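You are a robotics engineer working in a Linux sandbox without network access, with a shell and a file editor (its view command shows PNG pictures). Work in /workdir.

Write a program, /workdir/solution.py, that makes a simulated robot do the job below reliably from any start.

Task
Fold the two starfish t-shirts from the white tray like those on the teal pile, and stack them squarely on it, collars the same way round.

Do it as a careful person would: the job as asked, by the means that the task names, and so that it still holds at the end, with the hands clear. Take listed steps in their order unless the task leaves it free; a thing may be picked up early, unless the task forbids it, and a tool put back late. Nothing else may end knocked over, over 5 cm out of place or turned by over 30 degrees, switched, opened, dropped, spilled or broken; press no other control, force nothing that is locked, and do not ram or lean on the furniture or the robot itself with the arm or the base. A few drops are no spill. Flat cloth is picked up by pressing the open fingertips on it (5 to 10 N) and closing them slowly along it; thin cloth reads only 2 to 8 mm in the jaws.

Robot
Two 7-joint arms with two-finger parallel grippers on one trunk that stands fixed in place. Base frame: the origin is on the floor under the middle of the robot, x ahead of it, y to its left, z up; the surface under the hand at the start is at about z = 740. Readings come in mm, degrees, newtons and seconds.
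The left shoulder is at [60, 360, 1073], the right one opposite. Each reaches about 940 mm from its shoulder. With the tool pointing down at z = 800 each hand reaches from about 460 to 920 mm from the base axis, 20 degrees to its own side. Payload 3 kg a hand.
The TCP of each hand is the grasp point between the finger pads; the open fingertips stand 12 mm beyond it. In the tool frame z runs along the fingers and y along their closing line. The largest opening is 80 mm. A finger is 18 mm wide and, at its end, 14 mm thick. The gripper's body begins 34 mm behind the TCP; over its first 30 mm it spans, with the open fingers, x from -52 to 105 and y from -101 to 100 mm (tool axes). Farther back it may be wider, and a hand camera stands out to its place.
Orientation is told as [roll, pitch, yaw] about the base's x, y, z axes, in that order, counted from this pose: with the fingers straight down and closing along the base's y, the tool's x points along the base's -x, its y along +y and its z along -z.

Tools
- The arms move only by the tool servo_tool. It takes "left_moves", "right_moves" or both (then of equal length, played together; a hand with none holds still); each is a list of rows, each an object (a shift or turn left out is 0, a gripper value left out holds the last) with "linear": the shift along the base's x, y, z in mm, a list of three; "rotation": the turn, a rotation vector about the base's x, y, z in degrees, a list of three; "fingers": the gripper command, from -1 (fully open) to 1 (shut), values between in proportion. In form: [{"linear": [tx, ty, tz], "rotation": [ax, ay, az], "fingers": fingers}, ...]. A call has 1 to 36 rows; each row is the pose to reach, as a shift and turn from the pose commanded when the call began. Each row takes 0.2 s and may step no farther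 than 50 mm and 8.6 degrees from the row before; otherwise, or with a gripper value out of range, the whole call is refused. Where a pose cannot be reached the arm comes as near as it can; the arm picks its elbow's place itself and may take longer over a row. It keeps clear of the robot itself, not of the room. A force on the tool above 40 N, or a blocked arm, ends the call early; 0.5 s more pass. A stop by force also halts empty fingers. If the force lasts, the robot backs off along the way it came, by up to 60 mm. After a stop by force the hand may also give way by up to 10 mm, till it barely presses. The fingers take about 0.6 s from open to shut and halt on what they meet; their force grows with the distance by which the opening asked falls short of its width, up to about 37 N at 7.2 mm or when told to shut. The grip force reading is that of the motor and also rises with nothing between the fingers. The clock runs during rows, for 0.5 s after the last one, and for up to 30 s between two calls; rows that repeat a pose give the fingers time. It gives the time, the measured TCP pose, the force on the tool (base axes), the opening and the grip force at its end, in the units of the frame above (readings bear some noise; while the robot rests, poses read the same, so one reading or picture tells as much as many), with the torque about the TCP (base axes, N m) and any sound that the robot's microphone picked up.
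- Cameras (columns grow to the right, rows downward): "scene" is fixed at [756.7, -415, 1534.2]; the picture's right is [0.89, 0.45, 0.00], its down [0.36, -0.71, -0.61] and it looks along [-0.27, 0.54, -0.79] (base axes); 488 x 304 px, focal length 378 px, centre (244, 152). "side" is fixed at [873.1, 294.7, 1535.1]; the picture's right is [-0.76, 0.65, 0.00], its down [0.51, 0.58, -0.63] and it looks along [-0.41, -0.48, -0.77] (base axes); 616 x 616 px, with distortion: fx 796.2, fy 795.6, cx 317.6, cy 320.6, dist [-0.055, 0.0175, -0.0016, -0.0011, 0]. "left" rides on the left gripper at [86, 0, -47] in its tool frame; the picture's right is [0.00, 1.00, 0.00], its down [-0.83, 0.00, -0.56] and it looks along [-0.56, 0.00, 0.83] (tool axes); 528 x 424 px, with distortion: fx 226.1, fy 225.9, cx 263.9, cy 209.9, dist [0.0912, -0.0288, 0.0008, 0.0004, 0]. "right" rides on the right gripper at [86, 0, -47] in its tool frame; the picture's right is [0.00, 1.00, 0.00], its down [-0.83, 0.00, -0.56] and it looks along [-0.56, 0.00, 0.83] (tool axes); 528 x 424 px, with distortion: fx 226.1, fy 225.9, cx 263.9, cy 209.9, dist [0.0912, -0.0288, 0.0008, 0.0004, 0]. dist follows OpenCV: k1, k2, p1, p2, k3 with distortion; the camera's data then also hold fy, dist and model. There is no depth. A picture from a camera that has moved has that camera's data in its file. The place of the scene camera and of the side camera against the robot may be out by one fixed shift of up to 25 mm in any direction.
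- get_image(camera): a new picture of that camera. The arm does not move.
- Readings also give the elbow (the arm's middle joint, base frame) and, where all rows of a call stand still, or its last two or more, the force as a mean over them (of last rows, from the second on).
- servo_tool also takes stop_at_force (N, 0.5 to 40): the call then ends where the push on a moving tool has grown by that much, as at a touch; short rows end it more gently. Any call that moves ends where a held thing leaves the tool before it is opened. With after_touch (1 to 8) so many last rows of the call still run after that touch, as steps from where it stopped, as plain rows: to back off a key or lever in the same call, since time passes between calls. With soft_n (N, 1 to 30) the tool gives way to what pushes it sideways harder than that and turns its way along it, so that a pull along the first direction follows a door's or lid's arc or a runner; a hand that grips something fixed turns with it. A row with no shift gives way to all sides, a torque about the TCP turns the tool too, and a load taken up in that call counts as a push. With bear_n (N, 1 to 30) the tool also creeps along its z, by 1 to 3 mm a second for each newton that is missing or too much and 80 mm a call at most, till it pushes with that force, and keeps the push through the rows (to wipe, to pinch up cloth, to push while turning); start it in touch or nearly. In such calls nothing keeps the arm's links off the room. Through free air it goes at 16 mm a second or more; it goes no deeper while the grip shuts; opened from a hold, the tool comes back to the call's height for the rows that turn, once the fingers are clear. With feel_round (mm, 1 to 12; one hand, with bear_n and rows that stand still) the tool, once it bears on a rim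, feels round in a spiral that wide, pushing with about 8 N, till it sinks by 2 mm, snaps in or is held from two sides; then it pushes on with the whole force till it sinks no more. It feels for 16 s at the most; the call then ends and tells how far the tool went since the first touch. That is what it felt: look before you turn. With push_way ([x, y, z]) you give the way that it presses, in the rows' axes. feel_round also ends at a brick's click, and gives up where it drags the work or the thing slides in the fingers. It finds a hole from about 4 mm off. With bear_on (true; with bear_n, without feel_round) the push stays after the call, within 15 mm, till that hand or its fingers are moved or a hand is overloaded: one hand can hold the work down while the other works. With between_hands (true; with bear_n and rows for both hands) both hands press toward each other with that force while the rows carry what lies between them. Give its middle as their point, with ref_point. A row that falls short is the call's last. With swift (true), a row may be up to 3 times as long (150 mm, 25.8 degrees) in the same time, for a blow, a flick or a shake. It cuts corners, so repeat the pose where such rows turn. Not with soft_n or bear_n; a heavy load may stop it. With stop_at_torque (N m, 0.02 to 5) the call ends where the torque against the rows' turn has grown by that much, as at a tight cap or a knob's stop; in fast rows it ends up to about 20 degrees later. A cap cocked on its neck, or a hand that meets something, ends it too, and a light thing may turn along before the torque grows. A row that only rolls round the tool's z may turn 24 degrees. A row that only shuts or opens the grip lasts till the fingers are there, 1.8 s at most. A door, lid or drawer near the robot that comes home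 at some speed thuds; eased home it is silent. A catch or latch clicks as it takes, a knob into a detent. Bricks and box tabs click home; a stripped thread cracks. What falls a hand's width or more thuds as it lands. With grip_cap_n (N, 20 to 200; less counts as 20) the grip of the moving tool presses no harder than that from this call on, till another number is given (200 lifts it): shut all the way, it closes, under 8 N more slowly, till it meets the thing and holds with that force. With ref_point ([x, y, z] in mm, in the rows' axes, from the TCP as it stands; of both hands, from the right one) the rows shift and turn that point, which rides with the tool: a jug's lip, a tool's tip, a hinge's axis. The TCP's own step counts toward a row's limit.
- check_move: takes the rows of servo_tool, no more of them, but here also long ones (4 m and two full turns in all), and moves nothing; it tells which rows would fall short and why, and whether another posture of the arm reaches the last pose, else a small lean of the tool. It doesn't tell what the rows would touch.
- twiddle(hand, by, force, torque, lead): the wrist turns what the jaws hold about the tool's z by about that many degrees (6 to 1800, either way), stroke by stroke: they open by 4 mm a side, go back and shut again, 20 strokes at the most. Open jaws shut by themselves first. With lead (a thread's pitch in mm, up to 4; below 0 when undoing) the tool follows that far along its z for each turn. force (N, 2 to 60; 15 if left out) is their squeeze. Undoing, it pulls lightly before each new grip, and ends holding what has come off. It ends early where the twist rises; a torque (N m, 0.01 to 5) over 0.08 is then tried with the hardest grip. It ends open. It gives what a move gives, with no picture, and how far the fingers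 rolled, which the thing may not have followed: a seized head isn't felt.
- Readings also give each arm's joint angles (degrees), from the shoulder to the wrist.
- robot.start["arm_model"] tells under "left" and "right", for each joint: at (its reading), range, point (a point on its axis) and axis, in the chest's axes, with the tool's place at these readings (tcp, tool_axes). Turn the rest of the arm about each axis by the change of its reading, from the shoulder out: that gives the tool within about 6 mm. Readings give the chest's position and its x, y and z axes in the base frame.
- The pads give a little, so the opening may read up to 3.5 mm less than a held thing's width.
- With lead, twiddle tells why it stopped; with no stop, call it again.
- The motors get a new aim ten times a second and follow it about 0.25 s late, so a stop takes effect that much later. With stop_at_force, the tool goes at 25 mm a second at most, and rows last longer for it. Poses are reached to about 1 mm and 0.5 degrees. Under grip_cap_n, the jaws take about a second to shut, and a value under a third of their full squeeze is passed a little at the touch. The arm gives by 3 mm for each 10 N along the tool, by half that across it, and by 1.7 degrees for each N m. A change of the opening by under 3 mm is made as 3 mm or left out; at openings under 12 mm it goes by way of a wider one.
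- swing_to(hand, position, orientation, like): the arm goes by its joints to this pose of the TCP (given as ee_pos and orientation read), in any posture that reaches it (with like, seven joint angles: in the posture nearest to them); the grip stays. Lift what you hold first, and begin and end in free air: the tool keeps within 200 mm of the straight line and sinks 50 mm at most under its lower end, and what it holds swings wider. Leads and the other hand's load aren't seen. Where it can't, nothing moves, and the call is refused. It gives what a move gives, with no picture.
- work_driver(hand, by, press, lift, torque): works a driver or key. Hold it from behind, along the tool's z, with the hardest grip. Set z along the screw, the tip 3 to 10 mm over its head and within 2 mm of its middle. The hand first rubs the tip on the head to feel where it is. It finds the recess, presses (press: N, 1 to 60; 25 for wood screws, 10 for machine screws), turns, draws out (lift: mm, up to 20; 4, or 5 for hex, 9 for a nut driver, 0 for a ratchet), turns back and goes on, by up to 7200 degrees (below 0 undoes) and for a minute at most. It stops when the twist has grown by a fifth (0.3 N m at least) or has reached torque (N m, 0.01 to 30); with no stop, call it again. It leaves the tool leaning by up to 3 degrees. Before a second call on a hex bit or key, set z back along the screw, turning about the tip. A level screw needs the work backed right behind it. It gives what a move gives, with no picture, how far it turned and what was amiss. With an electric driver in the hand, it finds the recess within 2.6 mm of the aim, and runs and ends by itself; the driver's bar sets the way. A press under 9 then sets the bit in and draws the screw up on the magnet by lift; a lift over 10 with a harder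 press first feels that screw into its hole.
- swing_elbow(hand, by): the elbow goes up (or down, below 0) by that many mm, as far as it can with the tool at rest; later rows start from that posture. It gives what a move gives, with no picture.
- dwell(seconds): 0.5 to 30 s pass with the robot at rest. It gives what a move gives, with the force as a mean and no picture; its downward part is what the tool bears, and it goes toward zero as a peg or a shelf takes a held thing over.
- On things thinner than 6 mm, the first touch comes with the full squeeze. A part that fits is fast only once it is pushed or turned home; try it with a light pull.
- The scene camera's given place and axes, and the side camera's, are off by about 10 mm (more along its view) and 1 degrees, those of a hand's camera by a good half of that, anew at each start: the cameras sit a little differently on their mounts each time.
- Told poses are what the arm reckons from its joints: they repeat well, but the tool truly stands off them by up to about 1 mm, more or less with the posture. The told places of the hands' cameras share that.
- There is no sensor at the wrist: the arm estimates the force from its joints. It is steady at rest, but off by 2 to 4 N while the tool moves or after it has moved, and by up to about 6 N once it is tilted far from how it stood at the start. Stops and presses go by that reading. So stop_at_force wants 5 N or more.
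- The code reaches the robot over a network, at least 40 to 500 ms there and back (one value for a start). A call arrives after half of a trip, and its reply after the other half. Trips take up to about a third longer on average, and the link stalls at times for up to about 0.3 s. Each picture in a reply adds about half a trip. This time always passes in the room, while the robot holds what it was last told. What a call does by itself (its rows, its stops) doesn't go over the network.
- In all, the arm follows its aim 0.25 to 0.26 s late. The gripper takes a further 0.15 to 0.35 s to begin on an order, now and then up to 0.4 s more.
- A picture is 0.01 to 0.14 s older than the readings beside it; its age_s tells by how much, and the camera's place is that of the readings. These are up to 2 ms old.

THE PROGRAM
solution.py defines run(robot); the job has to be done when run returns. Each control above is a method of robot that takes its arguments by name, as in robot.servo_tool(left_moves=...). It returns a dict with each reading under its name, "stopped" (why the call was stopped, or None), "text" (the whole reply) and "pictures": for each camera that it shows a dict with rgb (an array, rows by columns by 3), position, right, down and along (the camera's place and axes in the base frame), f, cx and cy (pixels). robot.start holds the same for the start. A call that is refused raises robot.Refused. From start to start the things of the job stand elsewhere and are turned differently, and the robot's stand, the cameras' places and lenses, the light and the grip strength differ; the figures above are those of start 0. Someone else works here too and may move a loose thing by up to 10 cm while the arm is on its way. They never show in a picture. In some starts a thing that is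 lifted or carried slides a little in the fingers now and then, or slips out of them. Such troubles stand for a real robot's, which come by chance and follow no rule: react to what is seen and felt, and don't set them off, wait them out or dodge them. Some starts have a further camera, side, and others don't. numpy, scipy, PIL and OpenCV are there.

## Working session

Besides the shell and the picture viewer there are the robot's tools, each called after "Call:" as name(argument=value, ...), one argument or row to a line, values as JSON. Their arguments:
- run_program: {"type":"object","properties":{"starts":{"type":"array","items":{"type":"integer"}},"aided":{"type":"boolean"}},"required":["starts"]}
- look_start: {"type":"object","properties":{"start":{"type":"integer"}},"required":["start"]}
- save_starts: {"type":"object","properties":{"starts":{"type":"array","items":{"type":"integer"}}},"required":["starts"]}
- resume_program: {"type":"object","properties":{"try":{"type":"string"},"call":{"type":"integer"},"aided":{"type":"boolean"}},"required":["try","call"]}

Start 0 reads:
time_s: 0.0
left_ee_pos: [546.2, 206.3, 1097.8]
left_orientation: [0.0, 0.0, 0.1]
left_wrist_force: [0.0, 0.0, 0.0]
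left_ft_torque: [0.0, 0.0, 0.0]
left_finger_gap: 79.9
left_finger_force: 0.1
left_joint angles: [11.7, -7.6, 5.6, 123.2, 0.8, 64.3, 17.0]
left_elbow: [96.9, 343.9, 1397.0]
right_ee_pos: [490.7, -247.5, 1068.6]
right_orientation: [0.0, 0.0, 0.0]
right_wrist_force: [0.0, 0.0, 0.0]
right_ft_torque: [0.0, 0.0, 0.0]
right_finger_gap: 79.9
right_finger_force: 0.0
right_joint angles: [6.2, -17.6, 8.0, 137.9, 2.8, 59.6, 12.4]
right_elbow: [41.9, -351.1, 1399.0]
chest position: [0.2, 0.0, 1072.9]
chest axes: [[1.0, 0.0004, 0.0], [-0.0004, 1.0, 0.0], [0.0, 0.0, 1.0]]
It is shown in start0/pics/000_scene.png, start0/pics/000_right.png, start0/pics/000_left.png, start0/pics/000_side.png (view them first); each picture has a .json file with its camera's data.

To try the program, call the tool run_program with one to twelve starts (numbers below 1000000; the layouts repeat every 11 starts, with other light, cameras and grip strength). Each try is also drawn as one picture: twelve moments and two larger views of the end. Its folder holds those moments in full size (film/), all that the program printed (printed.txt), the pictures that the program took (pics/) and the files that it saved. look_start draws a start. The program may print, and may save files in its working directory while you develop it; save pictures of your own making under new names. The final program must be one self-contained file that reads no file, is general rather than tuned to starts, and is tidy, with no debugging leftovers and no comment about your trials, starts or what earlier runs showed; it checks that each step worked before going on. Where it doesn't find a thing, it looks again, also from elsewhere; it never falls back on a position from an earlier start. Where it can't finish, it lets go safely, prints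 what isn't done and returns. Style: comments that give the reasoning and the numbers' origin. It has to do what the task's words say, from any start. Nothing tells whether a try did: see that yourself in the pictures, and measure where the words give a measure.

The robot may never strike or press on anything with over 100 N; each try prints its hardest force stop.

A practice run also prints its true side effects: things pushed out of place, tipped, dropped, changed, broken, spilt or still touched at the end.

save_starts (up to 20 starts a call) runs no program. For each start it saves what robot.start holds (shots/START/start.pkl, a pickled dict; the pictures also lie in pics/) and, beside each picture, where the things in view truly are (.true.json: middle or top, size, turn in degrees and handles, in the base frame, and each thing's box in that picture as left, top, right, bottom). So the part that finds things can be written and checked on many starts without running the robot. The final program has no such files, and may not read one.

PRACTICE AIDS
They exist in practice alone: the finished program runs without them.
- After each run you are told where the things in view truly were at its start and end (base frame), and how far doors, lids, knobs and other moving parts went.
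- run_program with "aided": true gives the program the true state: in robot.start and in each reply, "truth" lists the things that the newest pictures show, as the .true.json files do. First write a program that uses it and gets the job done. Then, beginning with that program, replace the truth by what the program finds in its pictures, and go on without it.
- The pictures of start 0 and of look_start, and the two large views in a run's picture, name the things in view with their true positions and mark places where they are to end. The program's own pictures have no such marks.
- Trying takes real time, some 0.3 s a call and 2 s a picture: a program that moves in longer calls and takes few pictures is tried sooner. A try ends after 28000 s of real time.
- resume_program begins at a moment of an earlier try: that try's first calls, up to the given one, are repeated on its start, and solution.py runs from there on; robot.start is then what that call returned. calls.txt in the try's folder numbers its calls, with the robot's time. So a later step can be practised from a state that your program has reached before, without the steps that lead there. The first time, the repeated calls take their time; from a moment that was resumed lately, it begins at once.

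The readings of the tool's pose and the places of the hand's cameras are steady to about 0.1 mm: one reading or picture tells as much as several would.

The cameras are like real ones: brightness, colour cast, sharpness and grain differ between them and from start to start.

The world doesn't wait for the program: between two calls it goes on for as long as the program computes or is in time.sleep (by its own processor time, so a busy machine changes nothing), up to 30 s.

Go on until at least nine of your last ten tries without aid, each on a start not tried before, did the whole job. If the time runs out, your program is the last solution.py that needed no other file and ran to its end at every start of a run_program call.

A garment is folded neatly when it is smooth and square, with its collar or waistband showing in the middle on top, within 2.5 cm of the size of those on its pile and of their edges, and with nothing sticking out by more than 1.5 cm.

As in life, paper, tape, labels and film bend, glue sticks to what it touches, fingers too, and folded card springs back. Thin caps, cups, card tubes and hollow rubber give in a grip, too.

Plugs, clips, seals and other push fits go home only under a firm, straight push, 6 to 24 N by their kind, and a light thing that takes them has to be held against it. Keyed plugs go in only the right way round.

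```bash
cd /workdir; ls -laR . | head -50; cat start0/pics/*.json | head -150; nproc; free -g; python3 -c "import cv2, scipy, numpy; print(cv2.__version__, scipy.__version__, numpy.__version__)"
```

```text
.:
total 16
drwxr-xr-x  4 agent agent 4096 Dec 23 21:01 .
drwxr-xr-x 22 root  root  4096 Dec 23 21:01 ..
drwxr-xr-x  2 agent agent 4096 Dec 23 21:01 pics
drwxr-xr-x  3 agent agent 4096 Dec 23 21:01 start0

./pics:
total 8
drwxr-xr-x 2 agent agent 4096 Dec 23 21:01 .
drwxr-xr-x 4 agent agent 4096 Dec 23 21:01 ..

./start0:
total 12
drwxr-xr-x 3 agent agent 4096 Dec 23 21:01 .
drwxr-xr-x 4 agent agent 4096 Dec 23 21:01 ..
drwxr-xr-x 2 agent agent 4096 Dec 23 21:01 pics

./start0/pics:
total 1324
drwxr-xr-x 2 agent agent   4096 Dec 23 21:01 .
drwxr-xr-x 3 agent agent   4096 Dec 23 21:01 ..
-rw-r--r-- 1 agent agent    272 Jan  1  1970 000_left.json
-rw-r--r-- 1 agent agent 278294 Jan  1  1970 000_left.png
-rw-r--r-- 1 agent agent    273 Jan  1  1970 000_right.json
-rw-r--r-- 1 agent agent 262093 Jan  1  1970 000_right.png
-rw-r--r-- 1 agent agent    196 Jan  1  1970 000_scene.json
-rw-r--r-- 1 agent agent 266631 Jan  1  1970 000_scene.png
-rw-r--r-- 1 agent agent    274 Jan  1  1970 000_side.json
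-rw-r--r-- 1 agent agent 518057 Jan  1  1970 000_side.png
{"position": [460.3, 206.2, 1144.8], "right": [-0.0018, 1.0, -0.0006], "down": [0.8267, 0.0017, 0.5627], "along": [0.5627, 0.0005, -0.8267], "f": 226.1, "cx": 263.9, "cy": 209.9, "fy": 225.9, "dist": [0.0912, -0.0288, 0.0008, 0.0004, 0], "model": "radial", "age_s": 0.045}{"position": [403.6, -247.1, 1116.1], "right": [-0.0012, 1.0, -0.001], "down": [0.8269, 0.0015, 0.5624], "along": [0.5624, -0.0002, -0.8269], "f": 226.1, "cx": 263.9, "cy": 209.9, "fy": 225.9, "dist": [0.0912, -0.0288, 0.0008, 0.0004, 0], "model": "radial", "age_s": 0.045}{"position": [756.7, -415.0, 1534.2], "right": [0.8938, 0.4484, 0.0], "down": [0.3562, -0.7101, -0.6073], "along": [-0.2723, 0.5429, -0.7944], "f": 378.4, "cx": 244.0, "cy": 152.0, "age_s": 0.042}{"position": [873.1, 294.7, 1535.1], "right": [-0.7569, 0.6535, 0.0], "down": [0.505, 0.5849, -0.6348], "along": [-0.4148, -0.4804, -0.7727], "f": 796.2, "cx": 317.6, "cy": 320.6, "fy": 795.6, "dist": [-0.055, 0.0175, -0.0016, -0.0011, 0], "model": "radial", "age_s": 0.035}2
               total        used        free      shared  buff/cache   available
Mem:               3           0           3           0           0           3
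Swap:              0           0           0
4.12.0 1.16.1 2.3.5
```

View /workdir/start0/pics/000_scene.png

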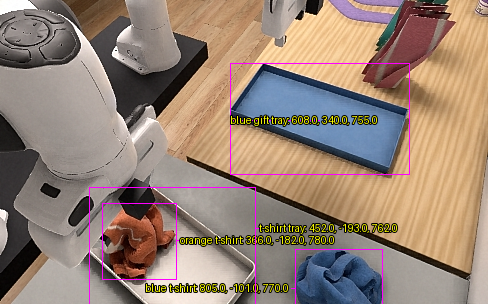

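View /workdir/start0/pics/000_side.png

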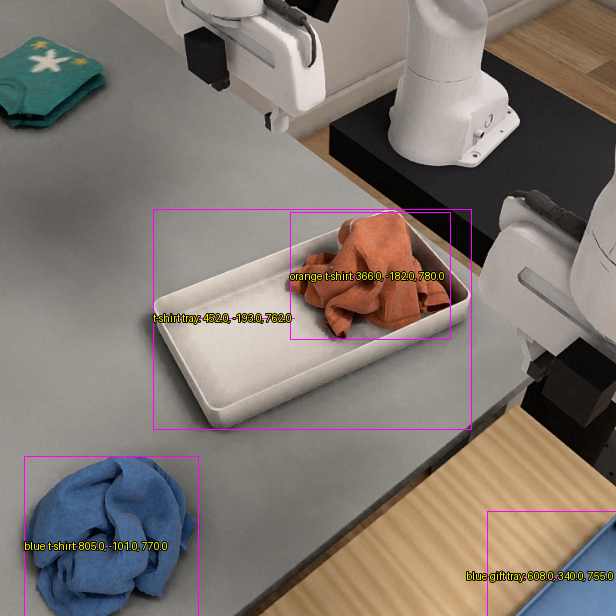

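View /workdir/start0/pics/000_left.png

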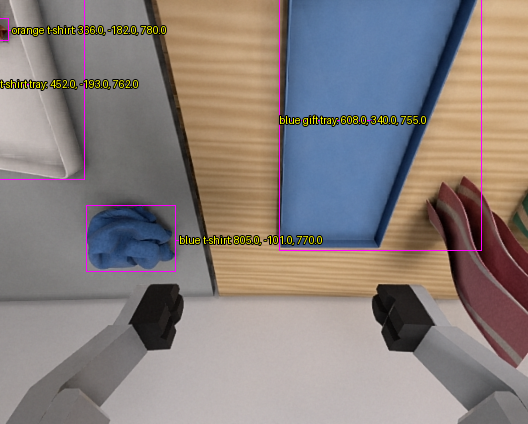

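View /workdir/start0/pics/000_right.png

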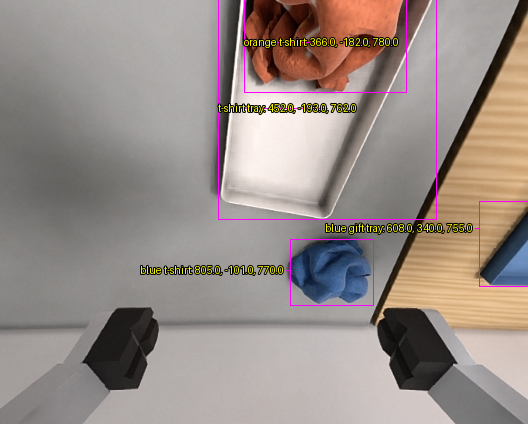

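Call:
save_starts(
  starts=[0,1,2,3,4,5,6,7,8,9,10,11,12,13,14,15,16,17,18,19],
)

```text
shots/0: start.pkl, pics/000_scene.true.json, pics/000_right.true.json, pics/000_left.true.json, pics/000_side.true.json
shots/1: start.pkl, pics/000_scene.true.json, pics/000_right.true.json, pics/000_left.true.json, pics/000_side.true.json
shots/2: start.pkl, pics/000_scene.true.json, pics/000_right.true.json, pics/000_left.true.json, pics/000_side.true.json
shots/3: start.pkl, pics/000_scene.true.json, pics/000_right.true.json, pics/000_left.true.json, pics/000_side.true.json
shots/4: start.pkl, pics/000_scene.true.json, pics/000_right.true.json, pics/000_left.true.json, pics/000_side.true.json
shots/5: start.pkl, pics/000_scene.true.json, pics/000_right.true.json, pics/000_left.true.json, pics/000_side.true.json
shots/6: start.pkl, pics/000_scene.true.json, pics/000_right.true.json, pics/000_left.true.json, pics/000_side.true.json
shots/7: start.pkl, pics/000_scene.true.json, pics/000_right.true.json, pics/000_left.true.json, pics/000_side.true.json
shots/8: start.pkl, pics/000_scene.true.json, pics/000_right.true.json, pics/000_left.true.json, pics/000_side.true.json
shots/9: start.pkl, pics/000_scene.true.json, pics/000_right.true.json, pics/000_left.true.json, pics/000_side.true.json
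shots/10: start.pkl, pics/000_scene.true.json, pics/000_right.true.json, pics/000_left.true.json, pics/000_side.true.json
shots/11: start.pkl, pics/000_scene.true.json, pics/000_right.true.json, pics/000_left.true.json, pics/000_side.true.json
shots/12: start.pkl, pics/000_scene.true.json, pics/000_right.true.json, pics/000_left.true.json, pics/000_side.true.json
shots/13: start.pkl, pics/000_scene.true.json, pics/000_right.true.json, pics/000_left.true.json, pics/000_side.true.json
shots/14: start.pkl, pics/000_scene.true.json, pics/000_right.true.json, pics/000_left.true.json, pics/000_side.true.json
shots/15: start.pkl, pics/000_scene.true.json, pics/000_right.true.json, pics/000_left.true.json, pics/000_side.true.json
shots/16: start.pkl, pics/000_scene.true.json, pics/000_right.true.json, pics/000_left.true.json, pics/000_side.true.json
shots/17: start.pkl, pics/000_scene.true.json, pics/000_right.true.json, pics/000_left.true.json, pics/000_side.true.json
shots/18: start.pkl, pics/000_scene.true.json, pics/000_right.true.json, pics/000_left.true.json, pics/000_side.true.json
shots/19: start.pkl, pics/000_scene.true.json, pics/000_right.true.json, pics/000_left.true.json, pics/000_side.true.json
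```

Call:
look_start(
  start=1,
)

```text
time_s: 0.0
left_ee_pos: [509.3, 104.8, 1035.9]
left_orientation: [0.0, 0.0, 0.1]
left_wrist_force: [0.0, 0.0, 0.0]
left_ft_torque: [0.0, 0.0, 0.0]
left_finger_gap: 80.1
left_finger_force: 0.0
left_joint angles: [25.2, -3.0, 4.4, 127.6, 0.3, 55.4, 29.5]
left_elbow: [115.9, 325.9, 1393.0]
right_ee_pos: [441.5, -291.5, 1026.6]
right_orientation: [0.0, 0.0, 0.1]
right_wrist_force: [0.0, 0.0, 0.0]
right_ft_torque: [0.0, 0.0, 0.0]
right_finger_gap: 80.1
right_finger_force: 0.0
right_joint angles: [5.3, -25.1, 4.8, 151.3, 2.5, 53.8, 8.1]
right_elbow: [0.0, -359.1, 1393.8]
chest position: [0.1, 0.2, 1073.0]
chest axes: [[1.0, 0.0004, 0.0], [-0.0004, 1.0, 0.0], [0.0, 0.0, 1.0]]
pictures: runs/002_start1/pics/000_scene.png, runs/002_start1/pics/000_right.png, runs/002_start1/pics/000_left.png, runs/002_start1/pics/000_side.png
```

```bash
cd /workdir; ls shots/0 shots/0/pics; for c in scene right left side; do echo; echo $c; cat shots/0/pics/000_$c.true.json; done; python3 -c "
import pickle
d=pickle.load(open('shots/0/start.pkl','rb'))
for k,v in d.items():
    if k=='pictures':
        for c,p in v.items(): print(c,{a:(b if a!='rgb' else b.shape) for a,b in p.items()})
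    else: print(k,v)
"
```

```text
shots/0:
pics
start.pkl

shots/0/pics:
000_left.json
000_left.png
000_left.true.json
000_right.json
000_right.png
000_right.true.json
000_scene.json
000_scene.png
000_scene.true.json
000_side.json
000_side.png
000_side.true.json

scene
{"time_s": 0.0, "things": [{"name": "orange t-shirt", "centre": [366.0, -182.0, 780.0], "corners": [[282.0, -212.0, 754.0], [411.0, -269.0, 748.0], [454.0, -145.0, 759.0], [311.0, -88.0, 763.0]], "top_z": 861.0, "own_corners": [[451.0, -178.0, 751.0], [374.0, -150.0, 746.0], [308.0, -102.0, 747.0], [383.0, -265.0, 751.0]], "lies_open": 0.19, "neck": [281.0, -203.0, 755.0], "box": [102, 203, 176, 279]}, {"name": "blue t-shirt", "centre": [805.0, -101.0, 770.0], "corners": [[732.0, -139.0, 772.0], [851.0, -181.0, 745.0], [879.0, -30.0, 744.0], [756.0, -38.0, 748.0]], "top_z": 840.0, "own_corners": [[844.0, -67.0, 742.0], [849.0, -128.0, 741.0], [840.0, -174.0, 741.0], [767.0, -81.0, 741.0]], "lies_open": 0.2, "neck": [834.0, -152.0, 768.0], "box": [295, 249, 382, 304]}, {"name": "t-shirt tray", "centre": [452.0, -193.0, 762.0], "size": [190.0, 360.0, 45.0], "yaw": -102.0, "tilt": 0, "foot_top_z": [740.0, 785.0], "box": [89, 187, 255, 304]}, {"name": "blue gift tray", "centre": [608.0, 340.0, 755.0], "size": [220.0, 440.0, 30.0], "yaw": -90.0, "tilt": 0, "foot_top_z": [740.0, 770.0], "box": [230, 63, 409, 174]}]}
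right
{"time_s": 0.0, "things": [{"name": "orange t-shirt", "centre": [366.0, -182.0, 780.0], "corners": [[282.0, -212.0, 754.0], [411.0, -269.0, 748.0], [454.0, -145.0, 759.0], [311.0, -88.0, 763.0]], "top_z": 861.0, "own_corners": [[451.0, -178.0, 751.0], [374.0, -150.0, 746.0], [308.0, -102.0, 747.0], [383.0, -265.0, 751.0]], "lies_open": 0.19, "neck": [281.0, -203.0, 755.0], "box": [244, -8, 406, 92]}, {"name": "blue t-shirt", "centre": [805.0, -101.0, 770.0], "corners": [[732.0, -139.0, 772.0], [851.0, -181.0, 745.0], [879.0, -30.0, 744.0], [756.0, -38.0, 748.0]], "top_z": 840.0, "own_corners": [[844.0, -67.0, 742.0], [849.0, -128.0, 741.0], [840.0, -174.0, 741.0], [767.0, -81.0, 741.0]], "lies_open": 0.2, "neck": [834.0, -152.0, 768.0], "box": [290, 239, 373, 305]}, {"name": "t-shirt tray", "centre": [452.0, -193.0, 762.0], "size": [190.0, 360.0, 45.0], "yaw": -102.0, "tilt": 0, "foot_top_z": [740.0, 785.0], "box": [218, -8, 436, 219]}, {"name": "blue gift tray", "centre": [608.0, 340.0, 755.0], "size": [220.0, 440.0, 30.0], "yaw": -90.0, "tilt": 0, "foot_top_z": [740.0, 770.0], "box": [479, 201, 536, 286]}]}
left
{"time_s": 0.0, "things": [{"name": "orange t-shirt", "centre": [366.0, -182.0, 780.0], "corners": [[282.0, -212.0, 754.0], [411.0, -269.0, 748.0], [454.0, -145.0, 759.0], [311.0, -88.0, 763.0]], "top_z": 861.0, "own_corners": [[451.0, -178.0, 751.0], [374.0, -150.0, 746.0], [308.0, -102.0, 747.0], [383.0, -265.0, 751.0]], "lies_open": 0.19, "neck": [281.0, -203.0, 755.0], "box": [-8, 18, 8, 40]}, {"name": "blue t-shirt", "centre": [805.0, -101.0, 770.0], "corners": [[732.0, -139.0, 772.0], [851.0, -181.0, 745.0], [879.0, -30.0, 744.0], [756.0, -38.0, 748.0]], "top_z": 840.0, "own_corners": [[844.0, -67.0, 742.0], [849.0, -128.0, 741.0], [840.0, -174.0, 741.0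], [767.0, -81.0, 741.0]], "lies_open": 0.2, "neck": [834.0, -152.0, 768.0], "box": [86, 205, 175, 271]}, {"name": "t-shirt tray", "centre": [452.0, -193.0, 762.0], "size": [190.0, 360.0, 45.0], "yaw": -102.0, "tilt": 0, "foot_top_z": [740.0, 785.0], "box": [-7, -8, 84, 179]}, {"name": "blue gift tray", "centre": [608.0, 340.0, 755.0], "size": [220.0, 440.0, 30.0], "yaw": -90.0, "tilt": 0, "foot_top_z": [740.0, 770.0], "box": [279, -9, 481, 250]}]}
side
{"time_s": 0.0, "things": [{"name": "orange t-shirt", "centre": [366.0, -182.0, 780.0], "corners": [[282.0, -212.0, 754.0], [411.0, -269.0, 748.0], [454.0, -145.0, 759.0], [311.0, -88.0, 763.0]], "top_z": 861.0, "own_corners": [[451.0, -178.0, 751.0], [374.0, -150.0, 746.0], [308.0, -102.0, 747.0], [383.0, -265.0, 751.0]], "lies_open": 0.19, "neck": [281.0, -203.0, 755.0], "box": [290, 212, 450, 339]}, {"name": "blue t-shirt", "centre": [805.0, -101.0, 770.0], "corners": [[732.0, -139.0, 772.0], [851.0, -181.0, 745.0], [879.0, -30.0, 744.0], [756.0, -38.0, 748.0]], "top_z": 840.0, "own_corners": [[844.0, -67.0, 742.0], [849.0, -128.0, 741.0], [840.0, -174.0, 741.0], [767.0, -81.0, 741.0]], "lies_open": 0.2, "neck": [834.0, -152.0, 768.0], "box": [24, 456, 198, 637]}, {"name": "t-shirt tray", "centre": [452.0, -193.0, 762.0], "size": [190.0, 360.0, 45.0], "yaw": -102.0, "tilt": 0, "foot_top_z": [740.0, 785.0], "box": [153, 209, 471, 429]}, {"name": "blue gift tray", "centre": [608.0, 340.0, 755.0], "size": [220.0, 440.0, 30.0], "yaw": -90.0, "tilt": 0, "foot_top_z": [740.0, 770.0], "box": [487, 511, 640, 643]}]}stopped None
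text time_s: 0.0
left_ee_pos: [546.2, 206.3, 1097.8]
left_orientation: [0.0, 0.0, 0.1]
left_wrist_force: [0.0, 0.0, 0.0]
left_ft_torque: [0.0, 0.0, 0.0]
left_finger_gap: 79.9
left_finger_force: 0.1
left_joint angles: [11.7, -7.6, 5.6, 123.2, 0.8, 64.3, 17.0]
left_elbow: [96.9, 343.9, 1397.0]
right_ee_pos: [490.7, -247.5, 1068.6]
right_orientation: [0.0, 0.0, 0.0]
right_wrist_force: [0.0, 0.0, 0.0]
right_ft_torque: [0.0, 0.0, 0.0]
right_finger_gap: 79.9
right_finger_force: 0.0
right_joint angles: [6.2, -17.6, 8.0, 137.9, 2.8, 59.6, 12.4]
right_elbow: [41.9, -351.1, 1399.0]
chest position: [0.2, 0.0, 1072.9]
chest axes: [[1.0, 0.0004, 0.0], [-0.0004, 1.0, 0.0], [0.0, 0.0, 1.0]]
time_s 0.0
left_ee_pos [546.2, 206.3, 1097.8]
left_orientation [0.0, 0.0, 0.1]
left_wrist_force [0.0, 0.0, 0.0]
left_ft_torque [0.0, 0.0, 0.0]
left_finger_gap 79.9
left_finger_force 0.1
left_joint angles [11.7, -7.6, 5.6, 123.2, 0.8, 64.3, 17.0]
left_elbow [96.9, 343.9, 1397.0]
right_ee_pos [490.7, -247.5, 1068.6]
right_orientation [0.0, 0.0, 0.0]
right_wrist_force [0.0, 0.0, 0.0]
right_ft_torque [0.0, 0.0, 0.0]
right_finger_gap 79.9
right_finger_force 0.0
right_joint angles [6.2, -17.6, 8.0, 137.9, 2.8, 59.6, 12.4]
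right_elbow [41.9, -351.1, 1399.0]
chest position [0.2, 0.0, 1072.9]
chest axes [[1.0, 0.0004, 0.0], [-0.0004, 1.0, 0.0], [0.0, 0.0, 1.0]]
scene {'position': array([ 756.7, -415. , 1534.2]), 'right': array([0.8938, 0.4484, 0.    ]), 'down': array([ 0.3562, -0.7101, -0.6073]), 'along': array([-0.2723,  0.5429, -0.7944]), 'f': 378.4, 'cx': 244.0, 'cy': 152.0, 'age_s': 0.042, 'rgb': (304, 488, 3)}
right {'position': array([ 403.6, -247.1, 1116.1]), 'right': array([-0.0012,  1.    , -0.001 ]), 'down': array([0.8269, 0.0015, 0.5624]), 'along': array([ 5.624e-01, -2.000e-04, -8.269e-01]), 'f': 226.1, 'cx': 263.9, 'cy': 209.9, 'fy': 225.9, 'dist': array([ 0.0912, -0.0288,  0.0008,  0.0004,  0.    ]), 'model': 'radial', 'age_s': 0.045, 'rgb': (424, 528, 3)}
left {'position': array([ 460.3,  206.2, 1144.8]), 'right': array([-1.8e-03,  1.0e+00, -6.0e-04]), 'down': array([0.8267, 0.0017, 0.5627]), 'along': array([ 5.627e-01,  5.000e-04, -8.267e-01]), 'f': 226.1, 'cx': 263.9, 'cy': 209.9, 'fy': 225.9, 'dist': array([ 0.0912, -0.0288,  0.0008,  0.0004,  0.    ]), 'model': 'radial', 'age_s': 0.045, 'rgb': (424, 528, 3)}
side {'position': array([ 873.1,  294.7, 1535.1]), 'right': array([-0.7569,  0.6535,  0.    ]), 'down': array([ 0.505 ,  0.5849, -0.6348]), 'along': array([-0.4148, -0.4804, -0.7727]), 'f': 796.2, 'cx': 317.6, 'cy': 320.6, 'fy': 795.6, 'dist': array([-0.055 ,  0.0175, -0.0016, -0.0011,  0.    ]), 'model': 'radial', 'age_s': 0.035, 'rgb': (616, 616, 3)}
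arm_model {'left': {'at': [11.7, -7.58, 5.63, 123.24, 0.83, 64.29, 16.97], 'range': [[-164.0, 164.0], [-99.0, 99.0], [-164.0, 164.0], [6.0, 174.0], [-164.0, 164.0], [-33.0, 179.0], [-209.0, 119.0]], 'point': [[60.0, 360.0, 0.0], [60.0, 360.0, 0.0], [19.2, 368.5, 313.2], [97.2, 344.0, 324.1], [462.2, 231.8, 231.9], [462.2, 231.8, 231.9], [546.4, 206.1, 124.9]], 'axis': [[0.0, 0.0, -1.0], [0.2028, 0.9792, 0.0], [0.1292, -0.0268, -0.9913], [0.297, 0.9548, 0.0129], [-0.8621, 0.2623, 0.4336], [0.291, 0.9567, -0.0001], [-0.0001, 0.0002, 1.0]], 'slides': [False, False, False, False, False, False, False], 'tcp': [546.4, 206.1, 24.9], 'tool_axes': [[-1.0, -0.0009, -0.0001], [-0.0009, 1.0, -0.0002], [0.0001, -0.0002, -1.0]]}, 'right': {'at': [6.22, -17.57, 7.95, 137.85, 2.77, 59.6, 12.4], 'range': [[-164.0, 164.0], [-99.0, 99.0], [-164.0, 164.0], [6.0, 174.0], [-164.0, 164.0], [-33.0, 179.0], [-209.0, 119.0]], 'point': [[60.0, -360.0, 0.0], [60.0, -360.0, 0.0], [-34.8, -370.3, 301.3], [41.4, -350.5, 325.9], [404.7, -266.6, 202.6], [404.7, -266.6, 202.6], [490.6, -247.7, 95.6]], 'axis': [[0.0, 0.0, 1.0], [-0.1083, 0.9941, 0.0], [-0.3001, -0.0327, 0.9533], [-0.2384, 0.9703, -0.0418], [0.8423, 0.1851, -0.5062], [-0.2147, 0.9767, 0.0], [-0.0003, -0.0001, -1.0]], 'slides': [False, False, False, False, False, False, False], 'tcp': [490.6, -247.7, -4.4], 'tool_axes': [[-1.0, 0.0, 0.0003], [0.0, 1.0, -0.0001], [-0.0003, -0.0001, -1.0]]}}
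```

```bash
cd /workdir; python3 -c "
import json,glob
for s in range(20):
    seen={}
    for c in ['scene','right','left','side']:
        try: t=json.load(open(f'shots/{s}/pics/000_{c}.true.json'))
        except Exception as e: print('no',c); continue
        for o in (t if isinstance(t,list) else t['things']):
            seen[o['name']]={k:v for k,v in o.items() if k not in('name','box')}
    print(s)
    for k,v in seen.items(): print('   ',k,v)
"
```

```text
0
    orange t-shirt {'centre': [366.0, -182.0, 780.0], 'corners': [[282.0, -212.0, 754.0], [411.0, -269.0, 748.0], [454.0, -145.0, 759.0], [311.0, -88.0, 763.0]], 'top_z': 861.0, 'own_corners': [[451.0, -178.0, 751.0], [374.0, -150.0, 746.0], [308.0, -102.0, 747.0], [383.0, -265.0, 751.0]], 'lies_open': 0.19, 'neck': [281.0, -203.0, 755.0]}
    blue t-shirt {'centre': [805.0, -101.0, 770.0], 'corners': [[732.0, -139.0, 772.0], [851.0, -181.0, 745.0], [879.0, -30.0, 744.0], [756.0, -38.0, 748.0]], 'top_z': 840.0, 'own_corners': [[844.0, -67.0, 742.0], [849.0, -128.0, 741.0], [840.0, -174.0, 741.0], [767.0, -81.0, 741.0]], 'lies_open': 0.2, 'neck': [834.0, -152.0, 768.0]}
    t-shirt tray {'centre': [452.0, -193.0, 762.0], 'size': [190.0, 360.0, 45.0], 'yaw': -102.0, 'tilt': 0, 'foot_top_z': [740.0, 785.0]}
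    blue gift tray {'centre': [608.0, 340.0, 755.0], 'size': [220.0, 440.0, 30.0], 'yaw': -90.0, 'tilt': 0, 'foot_top_z': [740.0, 770.0]}
1
    orange t-shirt {'centre': [398.0, -178.0, 780.0], 'corners': [[313.0, -207.0, 754.0], [441.0, -266.0, 748.0], [486.0, -142.0, 759.0], [344.0, -83.0, 763.0]], 'top_z': 861.0, 'own_corners': [[483.0, -175.0, 751.0], [407.0, -145.0, 746.0], [341.0, -97.0, 747.0], [414.0, -261.0, 751.0]], 'lies_open': 0.19, 'neck': [312.0, -197.0, 755.0]}
    blue t-shirt {'centre': [809.0, -132.0, 770.0], 'corners': [[730.0, -156.0, 772.0], [840.0, -220.0, 745.0], [894.0, -75.0, 744.0], [773.0, -61.0, 748.0]], 'top_z': 840.0, 'own_corners': [[854.0, -106.0, 742.0], [847.0, -167.0, 741.0], [830.0, -210.0, 741.0], [775.0, -105.0, 741.0]], 'lies_open': 0.2, 'neck': [828.0, -188.0, 768.0]}
    t-shirt tray {'centre': [484.0, -190.0, 762.0], 'size': [190.0, 360.0, 45.0], 'yaw': -102.0, 'tilt': 0, 'foot_top_z': [740.0, 785.0]}
    blue gift tray {'centre': [608.0, 290.0, 755.0], 'size': [220.0, 440.0, 30.0], 'yaw': -90.0, 'tilt': 0, 'foot_top_z': [740.0, 770.0]}
2
    orange t-shirt {'centre': [392.0, -329.0, 780.0], 'corners': [[327.0, -391.0, 754.0], [468.0, -390.0, 748.0], [456.0, -259.0, 759.0], [302.0, -267.0, 763.0]], 'top_z': 861.0, 'own_corners': [[467.0, -290.0, 751.0], [385.0, -296.0, 746.0], [305.0, -280.0, 747.0], [441.0, -397.0, 751.0]], 'lies_open': 0.19, 'neck': [322.0, -383.0, 755.0]}
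    blue t-shirt {'centre': [827.0, -184.0, 770.0], 'corners': [[745.0, -191.0, 772.0], [838.0, -276.0, 745.0], [923.0, -148.0, 744.0], [807.0, -107.0, 748.0]], 'top_z': 840.0, 'own_corners': [[877.0, -168.0, 742.0], [857.0, -226.0, 741.0], [830.0, -265.0, 741.0], [800.0, -150.0, 741.0]], 'lies_open': 0.2, 'neck': [833.0, -243.0, 768.0]}
    t-shirt tray {'centre': [474.0, -303.0, 762.0], 'size': [190.0, 360.0, 45.0], 'yaw': -77.0, 'tilt': 0, 'foot_top_z': [740.0, 785.0]}
    blue gift tray {'centre': [608.0, 240.0, 755.0], 'size': [220.0, 440.0, 30.0], 'yaw': -90.0, 'tilt': 0, 'foot_top_z': [740.0, 770.0]}
3
    orange t-shirt {'centre': [383.0, -241.0, 780.0], 'corners': [[298.0, -273.0, 754.0], [428.0, -328.0, 748.0], [469.0, -202.0, 759.0], [325.0, -148.0, 762.0]], 'top_z': 861.0, 'own_corners': [[467.0, -236.0, 751.0], [390.0, -208.0, 746.0], [323.0, -162.0, 746.0], [401.0, -324.0, 751.0]], 'lies_open': 0.19, 'neck': [297.0, -264.0, 755.0]}
    blue t-shirt {'centre': [818.0, -176.0, 770.0], 'corners': [[736.0, -162.0, 772.0], [807.0, -268.0, 745.0], [919.0, -163.0, 744.0], [782.0, -96.0, 748.0]], 'top_z': 840.0, 'own_corners': [[870.0, -172.0, 742.0], [837.0, -224.0, 741.0], [802.0, -255.0, 741.0], [799.0, -136.0, 741.0]], 'lies_open': 0.2, 'neck': [810.0, -234.0, 768.0]}
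    t-shirt tray {'centre': [469.0, -250.0, 762.0], 'size': [190.0, 360.0, 45.0], 'yaw': -101.0, 'tilt': 0, 'foot_top_z': [740.0, 785.0]}
    blue gift tray {'centre': [608.0, 240.0, 755.0], 'size': [220.0, 440.0, 30.0], 'yaw': -90.0, 'tilt': 0, 'foot_top_z': [740.0, 770.0]}
4
    orange t-shirt {'centre': [363.0, -37.0, 780.0], 'corners': [[295.0, -96.0, 754.0], [436.0, -103.0, 748.0], [431.0, 29.0, 759.0], [277.0, 30.0, 763.0]], 'top_z': 861.0, 'own_corners': [[440.0, -4.0, 751.0], [359.0, -4.0, 746.0], [280.0, 16.0, 747.0], [409.0, -109.0, 751.0]], 'lies_open': 0.19, 'neck': [290.0, -88.0, 755.0]}
    blue t-shirt {'centre': [791.0, 49.0, 770.0], 'corners': [[709.0, 38.0, 772.0], [807.0, -43.0, 745.0], [884.0, 90.0, 744.0], [767.0, 124.0, 748.0]], 'top_z': 840.0, 'own_corners': [[839.0, 67.0, 742.0], [823.0, 8.0, 741.0], [799.0, -32.0, 741.0], [762.0, 81.0, 741.0]], 'lies_open': 0.2, 'neck': [800.0, -9.0, 768.0]}
    blue gift tray {'centre': [608.0, 440.0, 755.0], 'size': [220.0, 440.0, 30.0], 'yaw': -90.0, 'tilt': 0, 'foot_top_z': [740.0, 770.0]}
    t-shirt tray {'centre': [447.0, -17.0, 762.0], 'size': [190.0, 360.0, 45.0], 'yaw': -80.0, 'tilt': 0, 'foot_top_z': [740.0, 785.0]}
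5
    orange t-shirt {'centre': [391.0, -185.0, 780.0], 'corners': [[294.0, -135.0, 762.0], [335.0, -256.0, 754.0], [475.0, -235.0, 748.0], [445.0, -107.0, 759.0]], 'top_z': 861.0, 'own_corners': [[460.0, -137.0, 751.0], [380.0, -153.0, 746.0], [299.0, -148.0, 746.0], [449.0, -246.0, 751.0]], 'lies_open': 0.19, 'neck': [329.0, -248.0, 755.0]}
    blue t-shirt {'centre': [780.0, -72.0, 770.0], 'corners': [[700.0, -89.0, 772.0], [804.0, -162.0, 745.0], [870.0, -23.0, 744.0], [718.0, -10.0, 748.0]], 'top_z': 840.0, 'own_corners': [[827.0, -49.0, 742.0], [815.0, -109.0, 741.0], [794.0, -151.0, 741.0], [749.0, -42.0, 741.0]], 'lies_open': 0.2, 'neck': [794.0, -129.0, 768.0]}
    blue gift tray {'centre': [608.0, 340.0, 755.0], 'size': [220.0, 440.0, 30.0], 'yaw': -90.0, 'tilt': 0, 'foot_top_z': [740.0, 770.0]}
    t-shirt tray {'centre': [469.0, -148.0, 762.0], 'size': [190.0, 360.0, 45.0], 'yaw': -69.0, 'tilt': 0, 'foot_top_z': [740.0, 785.0]}
6
    orange t-shirt {'centre': [358.0, -49.0, 780.0], 'corners': [[274.0, -83.0, 754.0], [406.0, -134.0, 748.0], [443.0, -8.0, 759.0], [298.0, 42.0, 763.0]], 'top_z': 861.0, 'own_corners': [[442.0, -41.0, 751.0], [364.0, -16.0, 746.0], [296.0, 28.0, 747.0], [379.0, -131.0, 751.0]], 'lies_open': 0.19, 'neck': [273.0, -74.0, 755.0]}
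    blue t-shirt {'centre': [791.0, 50.0, 770.0], 'corners': [[709.0, 38.0, 772.0], [808.0, -42.0, 745.0], [884.0, 92.0, 744.0], [766.0, 125.0, 748.0]], 'top_z': 840.0, 'own_corners': [[839.0, 69.0, 742.0], [823.0, 10.0, 741.0], [799.0, -31.0, 741.0], [761.0, 81.0, 741.0]], 'lies_open': 0.2, 'neck': [801.0, -8.0, 768.0]}
    blue gift tray {'centre': [608.0, 440.0, 755.0], 'size': [220.0, 440.0, 30.0], 'yaw': -90.0, 'tilt': 0, 'foot_top_z': [740.0, 770.0]}
    t-shirt tray {'centre': [444.0, -56.0, 762.0], 'size': [190.0, 360.0, 45.0], 'yaw': -99.0, 'tilt': 0, 'foot_top_z': [740.0, 785.0]}
7
    orange t-shirt {'centre': [397.0, -104.0, 780.0], 'corners': [[316.0, -143.0, 754.0], [451.0, -186.0, 748.0], [480.0, -57.0, 759.0], [331.0, -17.0, 763.0]], 'top_z': 861.0, 'own_corners': [[481.0, -91.0, 751.0], [401.0, -70.0, 746.0], [330.0, -30.0, 747.0], [423.0, -184.0, 751.0]], 'lies_open': 0.19, 'neck': [314.0, -134.0, 755.0]}
    blue t-shirt {'centre': [812.0, -108.0, 770.0], 'corners': [[735.0, -136.0, 772.0], [848.0, -193.0, 745.0], [895.0, -46.0, 744.0], [772.0, -39.0, 748.0]], 'top_z': 840.0, 'own_corners': [[856.0, -79.0, 742.0], [853.0, -140.0, 741.0], [838.0, -184.0, 741.0], [777.0, -82.0, 741.0]], 'lies_open': 0.2, 'neck': [834.0, -162.0, 768.0]}
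    t-shirt tray {'centre': [484.0, -105.0, 762.0], 'size': [190.0, 360.0, 45.0], 'yaw': -95.0, 'tilt': 0, 'foot_top_z': [740.0, 785.0]}
    blue gift tray {'centre': [608.0, 340.0, 755.0], 'size': [220.0, 440.0, 30.0], 'yaw': -90.0, 'tilt': 0, 'foot_top_z': [740.0, 770.0]}
8
    orange t-shirt {'centre': [379.0, -319.0, 780.0], 'corners': [[313.0, -381.0, 754.0], [454.0, -381.0, 748.0], [443.0, -249.0, 759.0], [289.0, -256.0, 763.0]], 'top_z': 861.0, 'own_corners': [[454.0, -281.0, 751.0], [373.0, -286.0, 746.0], [293.0, -269.0, 747.0], [428.0, -388.0, 751.0]], 'lies_open': 0.19, 'neck': [309.0, -373.0, 755.0]}
    blue t-shirt {'centre': [801.0, -167.0, 770.0], 'corners': [[724.0, -196.0, 772.0], [837.0, -254.0, 745.0], [884.0, -107.0, 744.0], [762.0, -98.0, 748.0]], 'top_z': 840.0, 'own_corners': [[845.0, -139.0, 742.0], [841.0, -200.0, 741.0], [826.0, -244.0, 741.0], [766.0, -142.0, 741.0]], 'lies_open': 0.2, 'neck': [823.0, -222.0, 768.0]}
    t-shirt tray {'centre': [461.0, -294.0, 762.0], 'size': [190.0, 360.0, 45.0], 'yaw': -78.0, 'tilt': 0, 'foot_top_z': [740.0, 785.0]}
    blue gift tray {'centre': [608.0, 240.0, 755.0], 'size': [220.0, 440.0, 30.0], 'yaw': -90.0, 'tilt': 0, 'foot_top_z': [740.0, 770.0]}
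9
    orange t-shirt {'centre': [373.0, 3.0, 780.0], 'corners': [[291.0, -35.0, 754.0], [425.0, -80.0, 748.0], [457.0, 48.0, 759.0], [309.0, 91.0, 763.0]], 'top_z': 861.0, 'own_corners': [[457.0, 14.0, 751.0], [378.0, 36.0, 746.0], [307.0, 77.0, 747.0], [398.0, -78.0, 751.0]], 'lies_open': 0.19, 'neck': [289.0, -26.0, 755.0]}
    blue t-shirt {'centre': [786.0, 53.0, 770.0], 'corners': [[705.0, 38.0, 772.0], [806.0, -38.0, 745.0], [878.0, 98.0, 744.0], [759.0, 127.0, 748.0]], 'top_z': 840.0, 'own_corners': [[834.0, 73.0, 742.0], [820.0, 13.0, 741.0], [798.0, -27.0, 741.0], [756.0, 83.0, 741.0]], 'lies_open': 0.2, 'neck': [798.0, -5.0, 768.0]}
    t-shirt tray {'centre': [460.0, 0.0, 762.0], 'size': [190.0, 360.0, 45.0], 'yaw': -96.0, 'tilt': 0, 'foot_top_z': [740.0, 785.0]}
    blue gift tray {'centre': [608.0, 440.0, 755.0], 'size': [220.0, 440.0, 30.0], 'yaw': -90.0, 'tilt': 0, 'foot_top_z': [740.0, 770.0]}
10
    orange t-shirt {'centre': [371.0, -201.0, 780.0], 'corners': [[298.0, -253.0, 754.0], [437.0, -274.0, 748.0], [445.0, -142.0, 759.0], [292.0, -126.0, 763.0]], 'top_z': 861.0, 'own_corners': [[452.0, -175.0, 751.0], [370.0, -168.0, 746.0], [293.0, -140.0, 747.0], [410.0, -277.0, 751.0]], 'lies_open': 0.19, 'neck': [294.0, -245.0, 755.0]}
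    blue t-shirt {'centre': [800.0, -137.0, 770.0], 'corners': [[725.0, -172.0, 772.0], [843.0, -219.0, 745.0], [877.0, -69.0, 744.0], [754.0, -71.0, 748.0]], 'top_z': 840.0, 'own_corners': [[841.0, -104.0, 742.0], [843.0, -166.0, 741.0], [831.0, -211.0, 741.0], [763.0, -114.0, 741.0]], 'lies_open': 0.2, 'neck': [826.0, -189.0, 768.0]}
    t-shirt tray {'centre': [457.0, -188.0, 762.0], 'size': [190.0, 360.0, 45.0], 'yaw': -86.0, 'tilt': 0, 'foot_top_z': [740.0, 785.0]}
    blue gift tray {'centre': [608.0, 290.0, 755.0], 'size': [220.0, 440.0, 30.0], 'yaw': -90.0, 'tilt': 0, 'foot_top_z': [740.0, 770.0]}
11
    orange t-shirt {'centre': [366.0, -182.0, 780.0], 'corners': [[282.0, -212.0, 754.0], [411.0, -269.0, 748.0], [454.0, -145.0, 759.0], [311.0, -88.0, 763.0]], 'top_z': 861.0, 'own_corners': [[451.0, -178.0, 751.0], [374.0, -150.0, 746.0], [308.0, -102.0, 747.0], [383.0, -265.0, 751.0]], 'lies_open': 0.19, 'neck': [281.0, -203.0, 755.0]}
    blue t-shirt {'centre': [805.0, -101.0, 770.0], 'corners': [[732.0, -139.0, 772.0], [851.0, -181.0, 745.0], [879.0, -30.0, 744.0], [756.0, -38.0, 748.0]], 'top_z': 840.0, 'own_corners': [[844.0, -67.0, 742.0], [849.0, -128.0, 741.0], [840.0, -174.0, 741.0], [767.0, -81.0, 741.0]], 'lies_open': 0.2, 'neck': [834.0, -152.0, 768.0]}
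    t-shirt tray {'centre': [452.0, -193.0, 762.0], 'size': [190.0, 360.0, 45.0], 'yaw': -102.0, 'tilt': 0, 'foot_top_z': [740.0, 785.0]}
    blue gift tray {'centre': [608.0, 340.0, 755.0], 'size': [220.0, 440.0, 30.0], 'yaw': -90.0, 'tilt': 0, 'foot_top_z': [740.0, 770.0]}
12
    orange t-shirt {'centre': [398.0, -178.0, 780.0], 'corners': [[313.0, -207.0, 754.0], [441.0, -266.0, 748.0], [486.0, -142.0, 759.0], [344.0, -83.0, 763.0]], 'top_z': 861.0, 'own_corners': [[483.0, -175.0, 751.0], [407.0, -145.0, 746.0], [341.0, -97.0, 747.0], [414.0, -261.0, 751.0]], 'lies_open': 0.19, 'neck': [312.0, -197.0, 755.0]}
    blue t-shirt {'centre': [809.0, -132.0, 770.0], 'corners': [[730.0, -156.0, 772.0], [840.0, -220.0, 745.0], [894.0, -75.0, 744.0], [773.0, -61.0, 748.0]], 'top_z': 840.0, 'own_corners': [[854.0, -106.0, 742.0], [847.0, -167.0, 741.0], [830.0, -210.0, 741.0], [775.0, -105.0, 741.0]], 'lies_open': 0.2, 'neck': [828.0, -188.0, 768.0]}
    t-shirt tray {'centre': [484.0, -190.0, 762.0], 'size': [190.0, 360.0, 45.0], 'yaw': -102.0, 'tilt': 0, 'foot_top_z': [740.0, 785.0]}
    blue gift tray {'centre': [608.0, 290.0, 755.0], 'size': [220.0, 440.0, 30.0], 'yaw': -90.0, 'tilt': 0, 'foot_top_z': [740.0, 770.0]}
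13
    orange t-shirt {'centre': [392.0, -329.0, 780.0], 'corners': [[327.0, -391.0, 754.0], [468.0, -390.0, 748.0], [456.0, -259.0, 759.0], [302.0, -267.0, 763.0]], 'top_z': 861.0, 'own_corners': [[467.0, -290.0, 751.0], [385.0, -296.0, 746.0], [305.0, -280.0, 747.0], [441.0, -397.0, 751.0]], 'lies_open': 0.19, 'neck': [322.0, -383.0, 755.0]}
    blue t-shirt {'centre': [827.0, -184.0, 770.0], 'corners': [[745.0, -191.0, 772.0], [838.0, -276.0, 745.0], [923.0, -148.0, 744.0], [807.0, -107.0, 748.0]], 'top_z': 840.0, 'own_corners': [[877.0, -168.0, 742.0], [857.0, -226.0, 741.0], [830.0, -265.0, 741.0], [800.0, -150.0, 741.0]], 'lies_open': 0.2, 'neck': [833.0, -243.0, 768.0]}
    blue gift tray {'centre': [608.0, 240.0, 755.0], 'size': [220.0, 440.0, 30.0], 'yaw': -90.0, 'tilt': 0, 'foot_top_z': [740.0, 770.0]}
    t-shirt tray {'centre': [474.0, -303.0, 762.0], 'size': [190.0, 360.0, 45.0], 'yaw': -77.0, 'tilt': 0, 'foot_top_z': [740.0, 785.0]}
14
    orange t-shirt {'centre': [383.0, -241.0, 780.0], 'corners': [[298.0, -273.0, 754.0], [428.0, -328.0, 748.0], [469.0, -202.0, 759.0], [325.0, -148.0, 762.0]], 'top_z': 861.0, 'own_corners': [[467.0, -236.0, 751.0], [390.0, -208.0, 746.0], [323.0, -162.0, 746.0], [401.0, -324.0, 751.0]], 'lies_open': 0.19, 'neck': [297.0, -264.0, 755.0]}
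    blue t-shirt {'centre': [818.0, -176.0, 770.0], 'corners': [[736.0, -162.0, 772.0], [807.0, -268.0, 745.0], [919.0, -163.0, 744.0], [782.0, -96.0, 748.0]], 'top_z': 840.0, 'own_corners': [[870.0, -172.0, 742.0], [837.0, -224.0, 741.0], [802.0, -255.0, 741.0], [799.0, -136.0, 741.0]], 'lies_open': 0.2, 'neck': [810.0, -234.0, 768.0]}
    blue gift tray {'centre': [608.0, 240.0, 755.0], 'size': [220.0, 440.0, 30.0], 'yaw': -90.0, 'tilt': 0, 'foot_top_z': [740.0, 770.0]}
    t-shirt tray {'centre': [469.0, -250.0, 762.0], 'size': [190.0, 360.0, 45.0], 'yaw': -101.0, 'tilt': 0, 'foot_top_z': [740.0, 785.0]}
15
    orange t-shirt {'centre': [363.0, -37.0, 780.0], 'corners': [[295.0, -96.0, 754.0], [436.0, -103.0, 748.0], [431.0, 29.0, 759.0], [277.0, 30.0, 763.0]], 'top_z': 861.0, 'own_corners': [[440.0, -4.0, 751.0], [359.0, -4.0, 746.0], [280.0, 16.0, 747.0], [409.0, -109.0, 751.0]], 'lies_open': 0.19, 'neck': [290.0, -88.0, 755.0]}
    blue t-shirt {'centre': [791.0, 49.0, 770.0], 'corners': [[709.0, 38.0, 772.0], [807.0, -43.0, 745.0], [884.0, 90.0, 744.0], [767.0, 124.0, 748.0]], 'top_z': 840.0, 'own_corners': [[839.0, 67.0, 742.0], [823.0, 8.0, 741.0], [799.0, -32.0, 741.0], [762.0, 81.0, 741.0]], 'lies_open': 0.2, 'neck': [800.0, -9.0, 768.0]}
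    blue gift tray {'centre': [608.0, 440.0, 755.0], 'size': [220.0, 440.0, 30.0], 'yaw': -90.0, 'tilt': 0, 'foot_top_z': [740.0, 770.0]}
    t-shirt tray {'centre': [447.0, -17.0, 762.0], 'size': [190.0, 360.0, 45.0], 'yaw': -80.0, 'tilt': 0, 'foot_top_z': [740.0, 785.0]}
16
    orange t-shirt {'centre': [391.0, -185.0, 780.0], 'corners': [[294.0, -135.0, 762.0], [335.0, -256.0, 754.0], [475.0, -235.0, 748.0], [445.0, -107.0, 759.0]], 'top_z': 861.0, 'own_corners': [[460.0, -137.0, 751.0], [380.0, -153.0, 746.0], [299.0, -148.0, 746.0], [449.0, -246.0, 751.0]], 'lies_open': 0.19, 'neck': [329.0, -248.0, 755.0]}
    blue t-shirt {'centre': [780.0, -72.0, 770.0], 'corners': [[700.0, -89.0, 772.0], [804.0, -162.0, 745.0], [870.0, -23.0, 744.0], [718.0, -10.0, 748.0]], 'top_z': 840.0, 'own_corners': [[827.0, -49.0, 742.0], [815.0, -109.0, 741.0], [794.0, -151.0, 741.0], [749.0, -42.0, 741.0]], 'lies_open': 0.2, 'neck': [794.0, -129.0, 768.0]}
    t-shirt tray {'centre': [469.0, -148.0, 762.0], 'size': [190.0, 360.0, 45.0], 'yaw': -69.0, 'tilt': 0, 'foot_top_z': [740.0, 785.0]}
    blue gift tray {'centre': [608.0, 340.0, 755.0], 'size': [220.0, 440.0, 30.0], 'yaw': -90.0, 'tilt': 0, 'foot_top_z': [740.0, 770.0]}
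17
    orange t-shirt {'centre': [358.0, -49.0, 780.0], 'corners': [[274.0, -83.0, 754.0], [406.0, -134.0, 748.0], [443.0, -8.0, 759.0], [298.0, 42.0, 763.0]], 'top_z': 861.0, 'own_corners': [[442.0, -41.0, 751.0], [364.0, -16.0, 746.0], [296.0, 28.0, 747.0], [379.0, -131.0, 751.0]], 'lies_open': 0.19, 'neck': [273.0, -74.0, 755.0]}
    blue t-shirt {'centre': [791.0, 50.0, 770.0], 'corners': [[709.0, 38.0, 772.0], [808.0, -42.0, 745.0], [884.0, 92.0, 744.0], [766.0, 125.0, 748.0]], 'top_z': 840.0, 'own_corners': [[839.0, 69.0, 742.0], [823.0, 10.0, 741.0], [799.0, -31.0, 741.0], [761.0, 81.0, 741.0]], 'lies_open': 0.2, 'neck': [801.0, -8.0, 768.0]}
    t-shirt tray {'centre': [444.0, -56.0, 762.0], 'size': [190.0, 360.0, 45.0], 'yaw': -99.0, 'tilt': 0, 'foot_top_z': [740.0, 785.0]}
    blue gift tray {'centre': [608.0, 440.0, 755.0], 'size': [220.0, 440.0, 30.0], 'yaw': -90.0, 'tilt': 0, 'foot_top_z': [740.0, 770.0]}
18
    orange t-shirt {'centre': [397.0, -103.0, 780.0], 'corners': [[316.0, -143.0, 754.0], [451.0, -185.0, 748.0], [480.0, -57.0, 759.0], [331.0, -17.0, 763.0]], 'top_z': 861.0, 'own_corners': [[481.0, -90.0, 751.0], [401.0, -70.0, 746.0], [330.0, -30.0, 747.0], [423.0, -184.0, 751.0]], 'lies_open': 0.19, 'neck': [314.0, -134.0, 755.0]}
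    blue t-shirt {'centre': [812.0, -107.0, 770.0], 'corners': [[735.0, -136.0, 772.0], [848.0, -193.0, 745.0], [895.0, -46.0, 744.0], [772.0, -39.0, 748.0]], 'top_z': 840.0, 'own_corners': [[856.0, -78.0, 742.0], [853.0, -140.0, 741.0], [838.0, -184.0, 741.0], [777.0, -82.0, 741.0]], 'lies_open': 0.2, 'neck': [834.0, -162.0, 768.0]}
    blue gift tray {'centre': [608.0, 340.0, 755.0], 'size': [220.0, 440.0, 30.0], 'yaw': -90.0, 'tilt': 0, 'foot_top_z': [740.0, 770.0]}
    t-shirt tray {'centre': [484.0, -105.0, 762.0], 'size': [190.0, 360.0, 45.0], 'yaw': -95.0, 'tilt': 0, 'foot_top_z': [740.0, 785.0]}
19
    orange t-shirt {'centre': [379.0, -319.0, 780.0], 'corners': [[313.0, -381.0, 754.0], [455.0, -381.0, 748.0], [443.0, -249.0, 759.0], [290.0, -256.0, 763.0]], 'top_z': 861.0, 'own_corners': [[454.0, -281.0, 751.0], [373.0, -286.0, 746.0], [293.0, -269.0, 747.0], [428.0, -388.0, 751.0]], 'lies_open': 0.19, 'neck': [309.0, -373.0, 755.0]}
    blue t-shirt {'centre': [801.0, -167.0, 770.0], 'corners': [[724.0, -195.0, 772.0], [837.0, -253.0, 745.0], [884.0, -106.0, 744.0], [762.0, -98.0, 748.0]], 'top_z': 840.0, 'own_corners': [[845.0, -139.0, 742.0], [841.0, -200.0, 741.0], [826.0, -244.0, 741.0], [766.0, -142.0, 741.0]], 'lies_open': 0.2, 'neck': [823.0, -222.0, 768.0]}
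    t-shirt tray {'centre': [462.0, -294.0, 762.0], 'size': [190.0, 360.0, 45.0], 'yaw': -78.0, 'tilt': 0, 'foot_top_z': [740.0, 785.0]}
    blue gift tray {'centre': [608.0, 240.0, 755.0], 'size': [220.0, 440.0, 30.0], 'yaw': -90.0, 'tilt': 0, 'foot_top_z': [740.0, 770.0]}
```

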